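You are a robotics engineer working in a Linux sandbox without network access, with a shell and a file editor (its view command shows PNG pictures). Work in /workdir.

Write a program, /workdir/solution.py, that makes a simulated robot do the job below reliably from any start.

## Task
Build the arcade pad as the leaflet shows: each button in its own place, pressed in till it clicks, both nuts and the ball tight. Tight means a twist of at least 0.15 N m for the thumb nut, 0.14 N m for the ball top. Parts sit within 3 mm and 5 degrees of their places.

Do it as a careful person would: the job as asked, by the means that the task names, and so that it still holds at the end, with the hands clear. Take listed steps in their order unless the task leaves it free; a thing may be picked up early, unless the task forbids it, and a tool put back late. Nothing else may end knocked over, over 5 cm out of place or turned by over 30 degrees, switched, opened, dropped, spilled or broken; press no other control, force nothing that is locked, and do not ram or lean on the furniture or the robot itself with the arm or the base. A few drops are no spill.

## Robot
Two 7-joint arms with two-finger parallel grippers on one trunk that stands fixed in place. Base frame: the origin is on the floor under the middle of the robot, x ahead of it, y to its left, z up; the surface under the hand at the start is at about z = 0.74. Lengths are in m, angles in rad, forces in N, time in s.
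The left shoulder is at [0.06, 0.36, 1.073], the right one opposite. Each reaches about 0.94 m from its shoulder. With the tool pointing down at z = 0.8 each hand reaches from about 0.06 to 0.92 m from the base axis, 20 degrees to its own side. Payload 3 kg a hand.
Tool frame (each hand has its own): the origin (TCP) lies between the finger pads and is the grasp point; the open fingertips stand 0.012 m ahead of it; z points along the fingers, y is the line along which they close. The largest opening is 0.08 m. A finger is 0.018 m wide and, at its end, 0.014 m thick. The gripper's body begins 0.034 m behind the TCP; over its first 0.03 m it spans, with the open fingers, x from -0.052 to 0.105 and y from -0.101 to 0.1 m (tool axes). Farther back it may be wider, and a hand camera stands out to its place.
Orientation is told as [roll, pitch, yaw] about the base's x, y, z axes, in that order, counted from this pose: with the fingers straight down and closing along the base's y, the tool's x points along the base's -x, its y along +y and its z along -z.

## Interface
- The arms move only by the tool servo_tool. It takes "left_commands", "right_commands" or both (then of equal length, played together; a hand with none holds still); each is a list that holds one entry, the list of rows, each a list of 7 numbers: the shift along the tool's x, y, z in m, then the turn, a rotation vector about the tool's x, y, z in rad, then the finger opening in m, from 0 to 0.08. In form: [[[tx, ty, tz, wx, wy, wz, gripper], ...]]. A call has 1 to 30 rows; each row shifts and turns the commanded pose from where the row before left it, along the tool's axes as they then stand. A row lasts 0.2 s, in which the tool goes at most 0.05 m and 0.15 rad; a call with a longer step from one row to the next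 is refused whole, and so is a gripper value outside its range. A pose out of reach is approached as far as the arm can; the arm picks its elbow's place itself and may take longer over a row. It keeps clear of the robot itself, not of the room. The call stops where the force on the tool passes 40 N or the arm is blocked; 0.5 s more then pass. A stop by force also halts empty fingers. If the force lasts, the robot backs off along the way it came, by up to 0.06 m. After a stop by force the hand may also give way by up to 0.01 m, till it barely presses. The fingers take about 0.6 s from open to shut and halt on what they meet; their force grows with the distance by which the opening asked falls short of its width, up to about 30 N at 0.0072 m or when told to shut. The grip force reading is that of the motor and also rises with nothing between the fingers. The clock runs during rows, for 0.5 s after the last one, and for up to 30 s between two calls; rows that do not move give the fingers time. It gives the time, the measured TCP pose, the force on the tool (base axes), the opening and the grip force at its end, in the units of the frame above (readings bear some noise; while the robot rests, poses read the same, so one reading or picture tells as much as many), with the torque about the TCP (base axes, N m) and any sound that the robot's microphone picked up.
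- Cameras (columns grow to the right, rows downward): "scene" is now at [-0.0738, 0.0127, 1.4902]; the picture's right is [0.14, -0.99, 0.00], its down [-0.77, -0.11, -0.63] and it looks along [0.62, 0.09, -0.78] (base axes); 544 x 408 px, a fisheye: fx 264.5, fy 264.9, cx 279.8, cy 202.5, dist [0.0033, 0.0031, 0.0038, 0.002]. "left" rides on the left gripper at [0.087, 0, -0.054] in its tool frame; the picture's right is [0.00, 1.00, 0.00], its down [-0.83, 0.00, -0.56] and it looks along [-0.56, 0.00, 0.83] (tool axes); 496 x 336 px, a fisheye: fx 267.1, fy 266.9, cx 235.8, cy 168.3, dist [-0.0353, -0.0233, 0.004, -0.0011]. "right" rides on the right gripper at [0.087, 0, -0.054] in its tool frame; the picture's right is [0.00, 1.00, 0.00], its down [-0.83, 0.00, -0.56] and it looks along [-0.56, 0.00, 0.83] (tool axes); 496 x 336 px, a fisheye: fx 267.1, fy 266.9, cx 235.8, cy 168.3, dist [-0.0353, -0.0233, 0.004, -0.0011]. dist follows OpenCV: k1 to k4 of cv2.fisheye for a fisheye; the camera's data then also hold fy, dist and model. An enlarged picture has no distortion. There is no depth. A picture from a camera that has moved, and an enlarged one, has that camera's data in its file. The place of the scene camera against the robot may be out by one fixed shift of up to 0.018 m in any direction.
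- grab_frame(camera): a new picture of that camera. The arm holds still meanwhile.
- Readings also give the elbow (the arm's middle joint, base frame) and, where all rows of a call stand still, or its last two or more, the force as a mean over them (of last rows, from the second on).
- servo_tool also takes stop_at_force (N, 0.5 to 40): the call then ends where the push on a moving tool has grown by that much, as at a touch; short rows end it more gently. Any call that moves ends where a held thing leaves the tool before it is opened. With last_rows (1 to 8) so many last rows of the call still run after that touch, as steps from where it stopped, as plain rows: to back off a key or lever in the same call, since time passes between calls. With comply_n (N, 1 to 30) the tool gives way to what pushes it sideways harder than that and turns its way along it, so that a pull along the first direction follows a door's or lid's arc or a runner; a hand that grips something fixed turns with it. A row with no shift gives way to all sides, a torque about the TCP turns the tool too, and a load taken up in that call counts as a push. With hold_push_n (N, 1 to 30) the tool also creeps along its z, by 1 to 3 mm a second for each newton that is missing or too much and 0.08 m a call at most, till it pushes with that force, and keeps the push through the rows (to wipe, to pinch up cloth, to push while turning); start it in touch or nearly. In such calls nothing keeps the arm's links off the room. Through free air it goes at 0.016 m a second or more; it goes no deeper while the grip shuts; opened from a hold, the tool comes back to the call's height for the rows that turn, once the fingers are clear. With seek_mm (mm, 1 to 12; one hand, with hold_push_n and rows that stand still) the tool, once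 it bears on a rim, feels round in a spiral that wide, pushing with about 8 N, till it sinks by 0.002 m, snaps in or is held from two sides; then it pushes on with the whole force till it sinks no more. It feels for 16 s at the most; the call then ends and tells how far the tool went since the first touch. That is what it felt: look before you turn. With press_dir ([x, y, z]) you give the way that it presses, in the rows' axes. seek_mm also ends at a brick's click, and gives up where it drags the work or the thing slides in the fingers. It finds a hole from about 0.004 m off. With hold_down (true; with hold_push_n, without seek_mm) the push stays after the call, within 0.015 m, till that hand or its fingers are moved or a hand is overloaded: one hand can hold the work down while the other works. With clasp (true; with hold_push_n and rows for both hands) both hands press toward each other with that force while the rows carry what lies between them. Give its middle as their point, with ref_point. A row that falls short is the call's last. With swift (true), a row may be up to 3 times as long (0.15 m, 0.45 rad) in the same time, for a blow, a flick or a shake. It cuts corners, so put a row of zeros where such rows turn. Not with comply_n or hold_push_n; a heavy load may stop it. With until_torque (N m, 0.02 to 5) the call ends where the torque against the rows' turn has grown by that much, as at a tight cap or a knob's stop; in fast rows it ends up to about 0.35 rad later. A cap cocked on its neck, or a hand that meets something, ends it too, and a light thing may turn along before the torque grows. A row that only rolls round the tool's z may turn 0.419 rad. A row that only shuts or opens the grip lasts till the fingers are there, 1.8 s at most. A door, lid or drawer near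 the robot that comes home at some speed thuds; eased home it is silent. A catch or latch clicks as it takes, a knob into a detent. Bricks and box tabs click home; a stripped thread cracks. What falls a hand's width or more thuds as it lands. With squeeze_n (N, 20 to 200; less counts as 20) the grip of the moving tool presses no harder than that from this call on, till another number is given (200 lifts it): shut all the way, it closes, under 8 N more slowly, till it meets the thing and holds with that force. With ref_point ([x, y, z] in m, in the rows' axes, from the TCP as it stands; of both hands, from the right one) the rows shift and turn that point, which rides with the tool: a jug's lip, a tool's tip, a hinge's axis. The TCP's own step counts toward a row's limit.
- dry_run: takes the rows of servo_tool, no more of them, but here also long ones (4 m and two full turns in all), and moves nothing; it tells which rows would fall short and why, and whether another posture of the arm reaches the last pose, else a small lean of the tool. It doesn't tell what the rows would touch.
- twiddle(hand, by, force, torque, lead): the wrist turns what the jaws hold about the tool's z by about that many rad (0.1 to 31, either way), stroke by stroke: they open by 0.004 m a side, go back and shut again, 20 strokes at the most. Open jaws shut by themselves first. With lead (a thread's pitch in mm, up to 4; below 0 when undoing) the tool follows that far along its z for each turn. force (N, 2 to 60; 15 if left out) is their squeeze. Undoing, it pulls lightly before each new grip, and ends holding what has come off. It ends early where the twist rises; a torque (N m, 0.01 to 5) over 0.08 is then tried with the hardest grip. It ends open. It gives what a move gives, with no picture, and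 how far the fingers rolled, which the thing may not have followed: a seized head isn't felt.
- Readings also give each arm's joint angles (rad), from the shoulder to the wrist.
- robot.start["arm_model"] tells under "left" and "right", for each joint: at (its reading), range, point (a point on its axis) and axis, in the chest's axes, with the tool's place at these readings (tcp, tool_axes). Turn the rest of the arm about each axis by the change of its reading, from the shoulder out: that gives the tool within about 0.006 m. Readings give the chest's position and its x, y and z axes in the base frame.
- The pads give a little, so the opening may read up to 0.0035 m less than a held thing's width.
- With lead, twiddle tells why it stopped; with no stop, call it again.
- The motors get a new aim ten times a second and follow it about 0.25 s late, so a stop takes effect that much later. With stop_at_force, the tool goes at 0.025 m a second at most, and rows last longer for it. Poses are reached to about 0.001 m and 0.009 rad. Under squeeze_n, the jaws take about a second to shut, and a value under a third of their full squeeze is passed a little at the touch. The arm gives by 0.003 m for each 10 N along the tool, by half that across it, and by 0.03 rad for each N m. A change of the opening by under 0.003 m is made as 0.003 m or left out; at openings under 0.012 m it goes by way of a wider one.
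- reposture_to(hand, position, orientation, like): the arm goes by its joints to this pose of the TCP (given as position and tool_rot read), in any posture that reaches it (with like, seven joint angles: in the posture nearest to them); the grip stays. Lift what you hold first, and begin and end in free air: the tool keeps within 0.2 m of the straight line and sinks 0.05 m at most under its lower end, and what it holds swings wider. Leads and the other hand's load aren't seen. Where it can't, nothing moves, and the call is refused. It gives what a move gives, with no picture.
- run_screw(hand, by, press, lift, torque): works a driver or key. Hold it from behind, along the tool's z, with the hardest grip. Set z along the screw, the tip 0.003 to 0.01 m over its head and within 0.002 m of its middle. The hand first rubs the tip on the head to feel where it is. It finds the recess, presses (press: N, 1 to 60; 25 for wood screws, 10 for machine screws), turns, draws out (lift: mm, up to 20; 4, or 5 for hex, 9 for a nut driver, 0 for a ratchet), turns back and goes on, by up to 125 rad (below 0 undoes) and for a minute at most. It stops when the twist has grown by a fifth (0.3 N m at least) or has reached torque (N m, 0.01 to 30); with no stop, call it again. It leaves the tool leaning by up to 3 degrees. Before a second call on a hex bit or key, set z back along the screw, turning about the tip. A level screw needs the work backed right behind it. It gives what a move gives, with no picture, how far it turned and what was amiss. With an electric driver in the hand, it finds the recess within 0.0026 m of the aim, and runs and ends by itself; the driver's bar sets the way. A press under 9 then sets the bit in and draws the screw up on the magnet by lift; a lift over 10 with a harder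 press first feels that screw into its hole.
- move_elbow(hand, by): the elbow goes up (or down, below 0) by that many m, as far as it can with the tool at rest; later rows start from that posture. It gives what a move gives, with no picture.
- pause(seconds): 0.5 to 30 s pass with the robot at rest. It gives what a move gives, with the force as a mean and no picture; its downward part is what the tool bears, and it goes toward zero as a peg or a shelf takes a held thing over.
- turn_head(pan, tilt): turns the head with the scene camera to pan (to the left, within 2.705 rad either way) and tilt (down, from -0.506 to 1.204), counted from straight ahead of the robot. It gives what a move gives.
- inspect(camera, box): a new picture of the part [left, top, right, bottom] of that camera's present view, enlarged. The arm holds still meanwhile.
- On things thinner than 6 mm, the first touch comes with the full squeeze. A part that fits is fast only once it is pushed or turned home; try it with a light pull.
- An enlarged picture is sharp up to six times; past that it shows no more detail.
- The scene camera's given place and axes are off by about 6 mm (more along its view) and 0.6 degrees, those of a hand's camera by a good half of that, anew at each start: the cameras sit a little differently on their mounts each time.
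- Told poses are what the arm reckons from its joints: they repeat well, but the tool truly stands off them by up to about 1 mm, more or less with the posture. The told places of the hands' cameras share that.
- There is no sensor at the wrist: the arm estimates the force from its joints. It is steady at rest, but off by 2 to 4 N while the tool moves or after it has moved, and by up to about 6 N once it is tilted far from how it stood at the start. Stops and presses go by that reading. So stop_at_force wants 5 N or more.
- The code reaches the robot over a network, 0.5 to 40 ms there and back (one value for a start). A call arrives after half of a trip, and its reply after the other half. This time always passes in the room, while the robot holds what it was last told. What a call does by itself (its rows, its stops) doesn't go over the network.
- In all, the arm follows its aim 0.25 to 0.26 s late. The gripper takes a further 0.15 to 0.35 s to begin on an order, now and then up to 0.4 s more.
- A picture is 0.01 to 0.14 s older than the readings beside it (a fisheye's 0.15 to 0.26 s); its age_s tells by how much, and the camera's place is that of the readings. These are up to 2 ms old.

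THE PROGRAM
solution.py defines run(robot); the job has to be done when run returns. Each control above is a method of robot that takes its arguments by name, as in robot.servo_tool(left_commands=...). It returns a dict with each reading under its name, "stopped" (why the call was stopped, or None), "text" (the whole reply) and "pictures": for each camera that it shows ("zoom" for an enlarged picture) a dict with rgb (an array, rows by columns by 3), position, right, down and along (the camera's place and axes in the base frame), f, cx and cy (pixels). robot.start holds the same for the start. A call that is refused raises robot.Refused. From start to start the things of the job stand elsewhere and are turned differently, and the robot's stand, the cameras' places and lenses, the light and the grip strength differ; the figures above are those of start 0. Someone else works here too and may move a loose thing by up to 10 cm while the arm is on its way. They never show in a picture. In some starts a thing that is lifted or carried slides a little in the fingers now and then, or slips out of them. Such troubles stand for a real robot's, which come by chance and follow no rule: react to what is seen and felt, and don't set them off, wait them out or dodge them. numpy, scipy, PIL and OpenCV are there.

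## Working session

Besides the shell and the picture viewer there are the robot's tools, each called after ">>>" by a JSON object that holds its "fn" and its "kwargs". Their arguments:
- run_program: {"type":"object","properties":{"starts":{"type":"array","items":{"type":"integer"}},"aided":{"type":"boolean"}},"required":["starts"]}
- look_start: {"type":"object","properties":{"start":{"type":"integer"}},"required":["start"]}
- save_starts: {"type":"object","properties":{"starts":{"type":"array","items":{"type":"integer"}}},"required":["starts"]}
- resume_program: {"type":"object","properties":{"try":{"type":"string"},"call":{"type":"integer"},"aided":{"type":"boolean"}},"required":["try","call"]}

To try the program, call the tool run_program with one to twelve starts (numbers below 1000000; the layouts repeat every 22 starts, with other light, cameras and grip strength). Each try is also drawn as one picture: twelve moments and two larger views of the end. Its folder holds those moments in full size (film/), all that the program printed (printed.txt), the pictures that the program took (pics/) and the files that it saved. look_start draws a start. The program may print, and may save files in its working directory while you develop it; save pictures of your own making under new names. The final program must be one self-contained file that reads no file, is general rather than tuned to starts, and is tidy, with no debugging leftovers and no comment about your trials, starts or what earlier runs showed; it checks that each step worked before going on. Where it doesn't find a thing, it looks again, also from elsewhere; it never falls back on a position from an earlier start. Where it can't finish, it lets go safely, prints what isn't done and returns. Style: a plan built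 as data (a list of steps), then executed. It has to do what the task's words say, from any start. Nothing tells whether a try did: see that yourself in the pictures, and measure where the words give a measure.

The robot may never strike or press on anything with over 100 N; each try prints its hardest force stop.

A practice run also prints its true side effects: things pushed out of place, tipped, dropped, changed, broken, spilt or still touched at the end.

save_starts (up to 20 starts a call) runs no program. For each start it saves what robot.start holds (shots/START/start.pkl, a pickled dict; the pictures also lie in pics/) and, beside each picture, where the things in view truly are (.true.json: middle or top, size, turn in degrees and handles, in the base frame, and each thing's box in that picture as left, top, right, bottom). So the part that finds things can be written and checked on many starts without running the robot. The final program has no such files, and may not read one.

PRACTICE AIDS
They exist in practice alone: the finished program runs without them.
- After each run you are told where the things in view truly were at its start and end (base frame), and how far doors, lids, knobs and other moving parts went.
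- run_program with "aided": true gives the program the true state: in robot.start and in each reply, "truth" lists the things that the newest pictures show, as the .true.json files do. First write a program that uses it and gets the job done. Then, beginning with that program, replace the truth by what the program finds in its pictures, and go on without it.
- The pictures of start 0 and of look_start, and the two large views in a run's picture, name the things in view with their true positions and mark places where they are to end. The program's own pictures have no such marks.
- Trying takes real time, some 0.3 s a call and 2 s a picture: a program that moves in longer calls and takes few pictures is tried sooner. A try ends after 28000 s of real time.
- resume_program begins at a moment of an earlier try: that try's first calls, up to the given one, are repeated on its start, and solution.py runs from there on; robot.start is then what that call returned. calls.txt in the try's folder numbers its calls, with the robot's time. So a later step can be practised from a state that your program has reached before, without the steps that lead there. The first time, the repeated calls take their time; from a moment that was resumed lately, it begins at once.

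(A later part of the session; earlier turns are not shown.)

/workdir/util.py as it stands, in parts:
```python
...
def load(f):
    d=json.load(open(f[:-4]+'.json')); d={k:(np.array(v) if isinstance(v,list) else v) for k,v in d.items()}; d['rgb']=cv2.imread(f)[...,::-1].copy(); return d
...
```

View /workdir/start0/pics/000_scene.png

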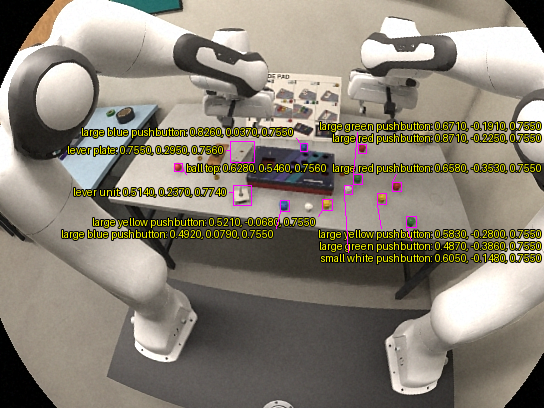

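```bash
cd /workdir; cat e3.py; echo ----; cat e4.py; echo ----; cat e5.py; echo; ls runs; nproc; free -g; python3 -c "
import pickle,numpy as np
np.set_printoptions(suppress=True,precision=3,linewidth=200)
W=pickle.load(open('worlds.pkl','rb'))
for i in W:
    print(i,W[i]['case'][:3,3],'stand',W[i]['stand'][:2,3],' '.join('(%.2f,%.2f)'%tuple(f[:2,3]) for f in W[i]['frames']))
"
```

```text
def pick(h,B,p,height,yaw,opening,lean=0):
    k=p.kind; h.opening=opening
    g=lambda F: tool_pose(F[:3,3]+UP*height*MM,yaw(F),lean)
    h.move(pose((*h.tool[:2,3],max(h.tool[2,3],.93)),h.tool[:3,:3]),pose((*p.frame[:2,3],.93),g(p.frame)[:3,:3]),raised(g(p.frame),.06))
    v=h.look(raised(p.frame,.015)[:3,3],.03 if not k.period else .07); F0=p.frame.copy(); F0[2,3]=h.case[2,3]-CASE_HEIGHT+k.rest*MM
    F=settle([v],k,F0,B.fixtures); print(p.name,'moved',difference(F,p.frame)*1000,likeness([v],k,p.colour,F,B.fixtures)); snap(v,[(k.shape,F)])
    h.play(h.rows([raised(g(F),.01)],.02)+h.rows([raised(g(F),0)],.02)[:0]+h.still(2)); h.move(g(F),stride=.003); say(h,'down'); T=h.tool
    h.grip(0); say(h,'grip')
    return inverse(T)@F
def measure(h,k,hold,seat):
    v=h.look(carry(h.tool@hold,(0,0,.01)),.03 if not k.period else .075); P=h.tool@hold
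    r=fit([v],k.shape,P,(.002,.002,.001,.03,.03,.05 if k.period else 0),(1.5,1,.6,.4))
    w=h.look(carry(h.case,seat[:3,3]),.1); sc=[(k.shape,r.frame)]
    c=fit([w],CASE,h.case,(.003,.003,.002,.003,.003,.01),(2,1.2,.8,.5),sc)
    d=difference(c.frame@seat,r.frame)
    print('  inhand',(inverse(h.tool)@r.frame)[:3,3]*1000-hold[:3,3]*1000,difference(r.frame,P)[3:]*57.3,round(r.support,2),'case',difference(c.frame,h.case)[:3]*1000,round(c.support,2),'err',d[:3]*1000,d[3:]*57.3)
    return v,w,r,c,d
def bring(h,k,hold,seat,hover,yaw):
    T=h.case@seat@inverse(hold) if k.period else None
    if T is None:
        T=tool_pose((0,0,0),yaw); T=nudged(T,(h.case@seat)[:3,3]-(T@hold)[:3,3])
    h.move(pose((*h.tool[:2,3],.93),h.tool[:3,:3]),pose((*T[:2,3],.93),T[:3,:3]),raised(T,hover*MM+.01)); say(h,'over')
    h.move(raised(T,hover*MM),stride=.003)
    for i in range(2):
        v,w,r,c,d=measure(h,k,hold,seat)
        if i==0: snap(v,[(k.shape,r.frame)]); snap(w,[(CASE,c.frame,[(k.shape,r.frame)])])
        if i==0: h.move(nudged(h.tool,np.r_[d[:2],-.002,0,0,d[5] if k.period else 0]),stride=.001)
    return d
def run(robot):
    L,R,B=cached(robot,0); h=L; print(robot.start.keys())
    p=B.parts[0]; hold=pick(h,B,p,50,lambda F:wrap(heading(F),np.pi/2),.03)
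    hold=hold@upright(0,0,0,-heading(p.frame)+wrap(heading(p.frame),np.pi/2))
    seat=upright(0,.095,-.0202); d=bring(h,LEVER,hold,seat,26,0)
    h.move(nudged(h.tool,np.r_[d[:2],d[2]-.003]),stride=.0015,stop_at_force=6); say(h,'in')
    v,w,r,c,d=measure(h,LEVER,hold,seat); snap(w,[(CASE,c.frame),(LEVER.shape,r.frame)])
    h.grip(.03); say(h,'open'); h.move(raised(h.tool,.07))
    p=B.parts[1]; hold=pick(h,B,p,5+7,lambda F:wrap(heading(F),np.pi),.08)
    hold=hold@upright(0,0,0,-heading(p.frame)+wrap(heading(p.frame),np.pi))
    seat=upright(0,.095,0); h.move(raised(h.tool,.1))
    d=bring(h,PLATE,hold,seat,54,0)
    h.move(nudged(h.tool,np.r_[d[:2],d[2]+.018]),stride=.002,stop_at_force=6); say(h,'in')
    v,w,r,c,d=measure(h,PLATE,hold,seat); snap(v,[(CASE,c.frame),(PLATE.shape,r.frame)])
    h.move(nudged(h.tool,np.r_[d[:2],d[2],0,0,d[5]]),stride=.001,stop_at_force=6); say(h,'in')
    v,w,r,c,d=measure(h,PLATE,hold,seat); snap(v,[(CASE,c.frame),(PLATE.shape,r.frame)])
    h.grip(.07); say(h,'open'); h.move(raised(h.tool,.07))
    v=h.look(carry(h.case,seat[:3,3]),.08); r=fit([v],PLATE.shape,h.case@seat,(.002,.002,.002,.03,.03,.03)); print(difference(r.frame,h.case@seat)*1000,r.support); snap(v,[(PLATE.shape,r.frame)])
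----
def pick(h,B,p,height,yaw,opening,lean=0):
    k=p.kind; h.opening=opening
    g=lambda F: tool_pose(F[:3,3]+UP*height*MM,yaw(F),lean)
    h.move(pose((*h.tool[:2,3],max(h.tool[2,3],.93)),h.tool[:3,:3]),pose((*p.frame[:2,3],.93),g(p.frame)[:3,:3]),raised(g(p.frame),.06))
    v=h.look(raised(p.frame,.015)[:3,3],.03 if not k.period else .07); F0=p.frame.copy(); F0[2,3]=h.case[2,3]-CASE_HEIGHT+k.rest*MM
    F=settle([v],k,F0,B.fixtures); print(p.name,'moved',difference(F,p.frame)*1000,likeness([v],k,p.colour,F,B.fixtures)); snap(v,[(k.shape,F)])
    h.play(h.rows([raised(g(F),.01)],.02)+h.rows([raised(g(F),0)],.02)[:0]+h.still(2)); h.move(g(F),stride=.003); say(h,'down'); T=h.tool
    h.grip(0); say(h,'grip')
    return inverse(T)@F
def measure(h,k,hold,seat):
    v=h.look(carry(h.tool@hold,(0,0,.01)),.03 if not k.period else .075); P=h.tool@hold
    r=fit([v],k.shape,P,(.002,.002,.001,.03,.03,.05 if k.period else 0),(1.5,1,.6,.4))
    w=h.look(carry(h.case,seat[:3,3]),.1); sc=[(k.shape,r.frame)]
    c=fit([w],CASE,h.case,(.003,.003,.002,.003,.003,.01),(2,1.2,.8,.5),sc)
    d=difference(c.frame@seat,r.frame)
    print('  inhand',(inverse(h.tool)@r.frame)[:3,3]*1000-hold[:3,3]*1000,difference(r.frame,P)[3:]*57.3,round(r.support,2),'case',difference(c.frame,h.case)[:3]*1000,round(c.support,2),'err',d[:3]*1000,d[3:]*57.3)
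    return v,w,r,c,d
def bring(h,k,hold,seat,hover,yaw):
    T=h.case@seat@inverse(hold) if k.period else None
    if T is None:
        T=tool_pose((0,0,0),yaw); T=nudged(T,(h.case@seat)[:3,3]-(T@hold)[:3,3])
    h.move(pose((*h.tool[:2,3],.93),h.tool[:3,:3]),pose((*T[:2,3],.93),T[:3,:3]),raised(T,hover*MM+.01)); say(h,'over')
    h.move(raised(T,hover*MM),stride=.003)
    for i in range(2):
        v,w,r,c,d=measure(h,k,hold,seat)
        if i==0: snap(v,[(k.shape,r.frame)]); snap(w,[(CASE,c.frame,[(k.shape,r.frame)])])
        if i==0: h.move(nudged(h.tool,np.r_[d[:2],-.002,0,0,d[5] if k.period else 0]),stride=.001)
    return d
def screw(h,k,seat,n=4,height=.018):
    for i in range(n):
        t=h.reply['clock']; h.call('twiddle',hand=h.name,by=31,force=15,torque=.2,lead=1.0); say(h,'tw'); print('   yaw',h.yaw(h.tool),h.reply['clock']-t); h.opening=h.width; st=h.reply['stopped']
        h.play(h.still(3)); v=h.look(carry(h.case,seat[:3,3])+UP*.01,.03); r=fit([v],k.shape,pose((*(h.case@seat)[:2,3],h.tool[2,3]-height)),(.001,.001,.003,.02,.02,0),(2.5,1.5,1,.5)); print('   nut',difference(r.frame,h.case@seat)[:3]*1000,r.support)
        if st: break
    snap(v,[(k.shape,r.frame)])
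    h.move(raised(h.tool,.06)); say(h,'up')
def run(robot):
    L,R,B=cached(robot,0); h=L
    screw(h,NUT,upright(-.047,.095,.005),2)
    for p,x in ((B.parts[3],.047),):
        hold=pick(h,B,p,6+12,lambda F:0.,.04)
        if h.width<.01: return
        seat=upright(x,.095,.005); d=bring(h,NUT,hold,seat,14,0 if x<0 else 1.57)
        h.move(nudged(h.tool,np.r_[d[:2],d[2]+.003]),stride=.001,stop_at_force=5); say(h,'on')
        v,w,r,c,d=measure(h,NUT,hold,seat); snap(v,[(NUT.shape,r.frame)])
        screw(h,NUT,seat)
----
def pick(h,B,p,height,yaw,opening,lean=0):
    k=p.kind; h.opening=opening
    g=lambda F: tool_pose(F[:3,3]+UP*height*MM,yaw(F),lean)
    h.move(pose((*h.tool[:2,3],max(h.tool[2,3],.93)),h.tool[:3,:3]),pose((*p.frame[:2,3],.93),g(p.frame)[:3,:3]),raised(g(p.frame),.06))
    v=h.look(raised(p.frame,.015)[:3,3],.03 if not k.period else .07); F0=p.frame.copy(); F0[2,3]=h.case[2,3]-CASE_HEIGHT+k.rest*MM
    F=settle([v],k,F0,B.fixtures); print(p.name,'moved',difference(F,p.frame)*1000,likeness([v],k,p.colour,F,B.fixtures)); snap(v,[(k.shape,F)])
    h.play(h.rows([raised(g(F),.01)],.02)+h.rows([raised(g(F),0)],.02)[:0]+h.still(2)); h.move(g(F),stride=.003); say(h,'down'); T=h.tool
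    h.grip(0); say(h,'grip')
    return inverse(T)@F
def measure(h,k,hold,seat):
    v=h.look(carry(h.tool@hold,(0,0,.01)),.03 if not k.period else .075); P=h.tool@hold
    r=fit([v],k.shape,P,(.002,.002,.001,.03,.03,.05 if k.period else 0),(1.5,1,.6,.4))
    w=h.look(carry(h.case,seat[:3,3]),.1); sc=[(k.shape,r.frame)]
    c=fit([w],CASE,h.case,(.003,.003,.002,.003,.003,.01),(2,1.2,.8,.5),sc)
    d=difference(c.frame@seat,r.frame)
    print('  inhand',(inverse(h.tool)@r.frame)[:3,3]*1000-hold[:3,3]*1000,difference(r.frame,P)[3:]*57.3,round(r.support,2),'case',difference(c.frame,h.case)[:3]*1000,round(c.support,2),'err',d[:3]*1000,d[3:]*57.3)
    return v,w,r,c,d
def bring(h,k,hold,seat,hover,yaw):
    T=h.case@seat@inverse(hold) if k.period else None
    if T is None:
        T=tool_pose((0,0,0),yaw); T=nudged(T,(h.case@seat)[:3,3]-(T@hold)[:3,3])
    h.move(pose((*h.tool[:2,3],.93),h.tool[:3,:3]),pose((*T[:2,3],.93),T[:3,:3]),raised(T,hover*MM+.01)); say(h,'over')
    h.move(raised(T,hover*MM),stride=.003)
    for i in range(2):
        v,w,r,c,d=measure(h,k,hold,seat)
        if i==0: snap(v,[(k.shape,r.frame)]); snap(w,[(CASE,c.frame,[(k.shape,r.frame)])])
        if i==0: h.move(nudged(h.tool,np.r_[d[:2],-.002,0,0,d[5] if k.period else 0]),stride=.001)
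    return d
def run(robot):
    L,R,B=cached(robot,0); h=R; L.move(tool_pose((.45,.55,1.05)))
    for p,at,gap in ((B.parts[10],(-22,-85),10),(B.parts[4],(68,-45),14),(B.parts[11],(-34,-5),14)):
        k=p.kind; hold=pick(h,B,p,12+12,lambda F:0.,.05); cap=.0243 if k is LARGE_BUTTON else .0183
        if h.width<.01: continue
        seat=upright(at[0]*MM,at[1]*MM,-.020); d=bring(h,k,hold,seat,26,0)
        h.move(nudged(h.tool,np.r_[d[:2],d[2]+gap*MM]),stride=.001,stop_at_force=5); say(h,'in')
        h.grip(h.width+.008); h.move(raised(h.tool,.04)); 
        S=h.case@seat; v=h.look(S[:3,3]+UP*.025,.03); sc=[(CASE_BODY,h.case)]; r=fit([v],k.shape,search(v,k.shape,S,[(0,0,z) for z in np.arange(-1,12)*MM],MM,sc),(.0005,.0005,.005,.01,.01,0),(2,1,.5),sc); print('  rest',difference(r.frame,S)*1000,r.support)
        h.opening=cap+.004; T=pose((*r.frame[:2,3],r.frame[2,3]+.024+.012+.004),h.tool[:3,:3]); h.move(T,stride=.008)
        h.play([[0,0,.002,0,0,0,h.opening]]*16,stop_at_force=27); say(h,'press')
        h.grip(0); say(h,'cap'); snap(h.look(S[:3,3]+UP*.025,.03))
        for i in range(4):
            h.play([[0,0,-.002,0,0,0,0]]+h.still(2)); say(h,'  pull')
        snap(h.look(S[:3,3]+UP*.025,.03))
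        h.play([[0,0,.001,0,0,0,0]]*30,stop_at_force=27); say(h,'press')
        h.play(h.still(3)); say(h,'still')
        for i in range(4):
            h.play([[0,0,-.002,0,0,0,0]]+h.still(2)); say(h,'  pull')
        h.play([[0,0,.002,0,0,0,0]]*4); h.grip(cap+.004); h.move(raised(T,.04))

002_start0
003_start0
004_start0
005_start0
006_start0
007_start0
008_start0
008_start1
008_start10
008_start2
008_start3
008_start4
008_start5
008_start6
008_start7
008_start8
008_start9
009_start2
009_start3
009_start9
010_start0
011_start0
012_start0
013_start0
014_start0
015_start0
2
               total        used        free      shared  buff/cache   available
Mem:               3           0           3           0           0           3
Swap:              0           0           0
0 [0.666 0.07  0.791] stand [0.725 0.401] (0.51,0.24) (0.75,0.29) (0.60,0.36) (0.70,0.47) (0.61,-0.15) (0.49,-0.01) (0.70,-0.13) (0.87,-0.22) (0.66,-0.35) (0.58,-0.28) (0.52,-0.07) (0.67,-0.19) (0.49,-0.39) (0.49,0.08) (0.83,0.04) (0.87,0.39) (0.72,0.40) (0.63,0.54)
1 [0.664 0.02  0.791] stand [0.721 0.372] (0.52,0.28) (0.73,0.28) (0.80,0.16) (0.49,0.11) (0.68,-0.37) (0.52,-0.07) (0.58,-0.36) (0.63,-0.21) (0.51,-0.32) (0.68,-0.28) (0.87,-0.18) (0.93,-0.26) (0.76,-0.42) (0.53,-0.24) (0.81,0.00) (0.53,0.43) (0.72,0.37) (0.55,0.37)
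2 [0.715 0.02  0.792] stand [0.725 0.362] (0.55,0.16) (0.77,0.25) (0.58,0.50) (0.84,0.46) (0.55,-0.16) (0.60,-0.23) (0.52,-0.24) (0.81,-0.34) (0.53,0.03) (0.75,-0.22) (0.66,-0.27) (0.64,-0.41) (0.93,-0.17) (0.56,-0.07) (0.85,-0.15) (0.55,0.30) (0.72,0.36) (0.63,0.44)
3 [0.715 0.119 0.791] stand [0.813 0.479] (0.55,0.15) (0.68,0.34) (0.60,0.53) (0.57,0.42) (0.87,-0.14) (0.52,-0.04) (0.80,-0.09) (0.71,-0.21) (0.79,-0.35) (0.93,-0.26) (0.81,-0.19) (0.55,-0.21) (0.65,-0.19) (0.62,-0.28) (0.55,0.06) (0.84,0.28) (0.81,0.48) (0.64,0.43)
4 [0.717 0.169 0.793] stand [0.692 0.562] (0.54,0.25) (0.77,0.41) (0.87,0.48) (0.56,0.10) (0.54,-0.21) (0.60,-0.07) (0.77,-0.27) (0.68,-0.04) (0.58,0.00) (0.72,-0.13) (0.49,0.10) (0.83,-0.18) (0.63,-0.15) (0.61,-0.22) (0.87,0.10) (0.78,0.50) (0.69,0.56) (0.87,0.27)
5 [0.665 0.02  0.792] stand [0.685 0.367] (0.54,0.29) (0.71,0.26) (0.50,0.39) (0.76,0.48) (0.65,-0.36) (0.48,-0.32) (0.85,-0.12) (0.84,-0.01) (0.73,-0.31) (0.51,-0.07) (0.71,-0.22) (0.84,-0.34) (0.48,0.05) (0.56,-0.34) (0.53,-0.19) (0.56,0.38) (0.69,0.37) (0.89,0.33)
6 [0.664 0.02  0.791] stand [0.655 0.382] (0.80,0.25) (0.68,0.25) (0.48,0.32) (0.54,0.25) (0.45,-0.26) (0.54,-0.45) (0.60,-0.41) (0.51,-0.12) (0.53,-0.17) (0.51,-0.33) (0.53,-0.01) (0.62,-0.28) (0.68,-0.20) (0.78,-0.34) (0.87,-0.35) (0.55,0.31) (0.65,0.38) (0.83,0.35)
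7 [ 0.665 -0.029  0.792] stand [0.733 0.355] (0.53,0.37) (0.62,0.21) (0.60,0.36) (0.67,0.48) (0.50,-0.50) (0.51,-0.22) (0.52,-0.01) (0.82,-0.29) (0.52,-0.29) (0.66,-0.28) (0.89,-0.19) (0.76,-0.25) (0.75,-0.41) (0.59,-0.28) (0.67,-0.38) (0.50,0.04) (0.73,0.35) (0.72,0.18)
8 [0.664 0.121 0.791] stand [0.625 0.455] (0.92,0.48) (0.62,0.35) (0.59,0.53) (0.50,0.59) (0.51,-0.04) (0.73,-0.09) (0.63,-0.28) (0.90,-0.14) (0.55,-0.17) (0.74,-0.30) (0.49,-0.20) (0.49,0.02) (0.76,-0.18) (0.68,-0.10) (0.83,-0.23) (0.72,0.38) (0.62,0.45) (0.74,0.34)
9 [0.666 0.119 0.792] stand [0.691 0.462] (0.51,0.31) (0.67,0.36) (0.69,0.56) (0.47,0.51) (0.72,-0.12) (0.55,-0.15) (0.61,-0.10) (0.50,0.11) (0.67,-0.19) (0.79,-0.19) (0.81,-0.06) (0.69,-0.36) (0.51,0.04) (0.57,-0.21) (0.49,-0.12) (0.48,0.38) (0.69,0.46) (0.83,0.40)
10 [0.664 0.17  0.791] stand [0.691 0.493] (0.52,0.42) (0.67,0.38) (0.55,0.60) (0.60,0.64) (0.89,-0.04) (0.80,-0.28) (0.54,-0.06) (0.53,-0.15) (0.51,0.28) (0.74,-0.19) (0.81,0.14) (0.63,-0.09) (0.74,-0.09) (0.52,0.08) (0.57,-0.30) (0.82,0.35) (0.69,0.49) (0.49,0.67)
```

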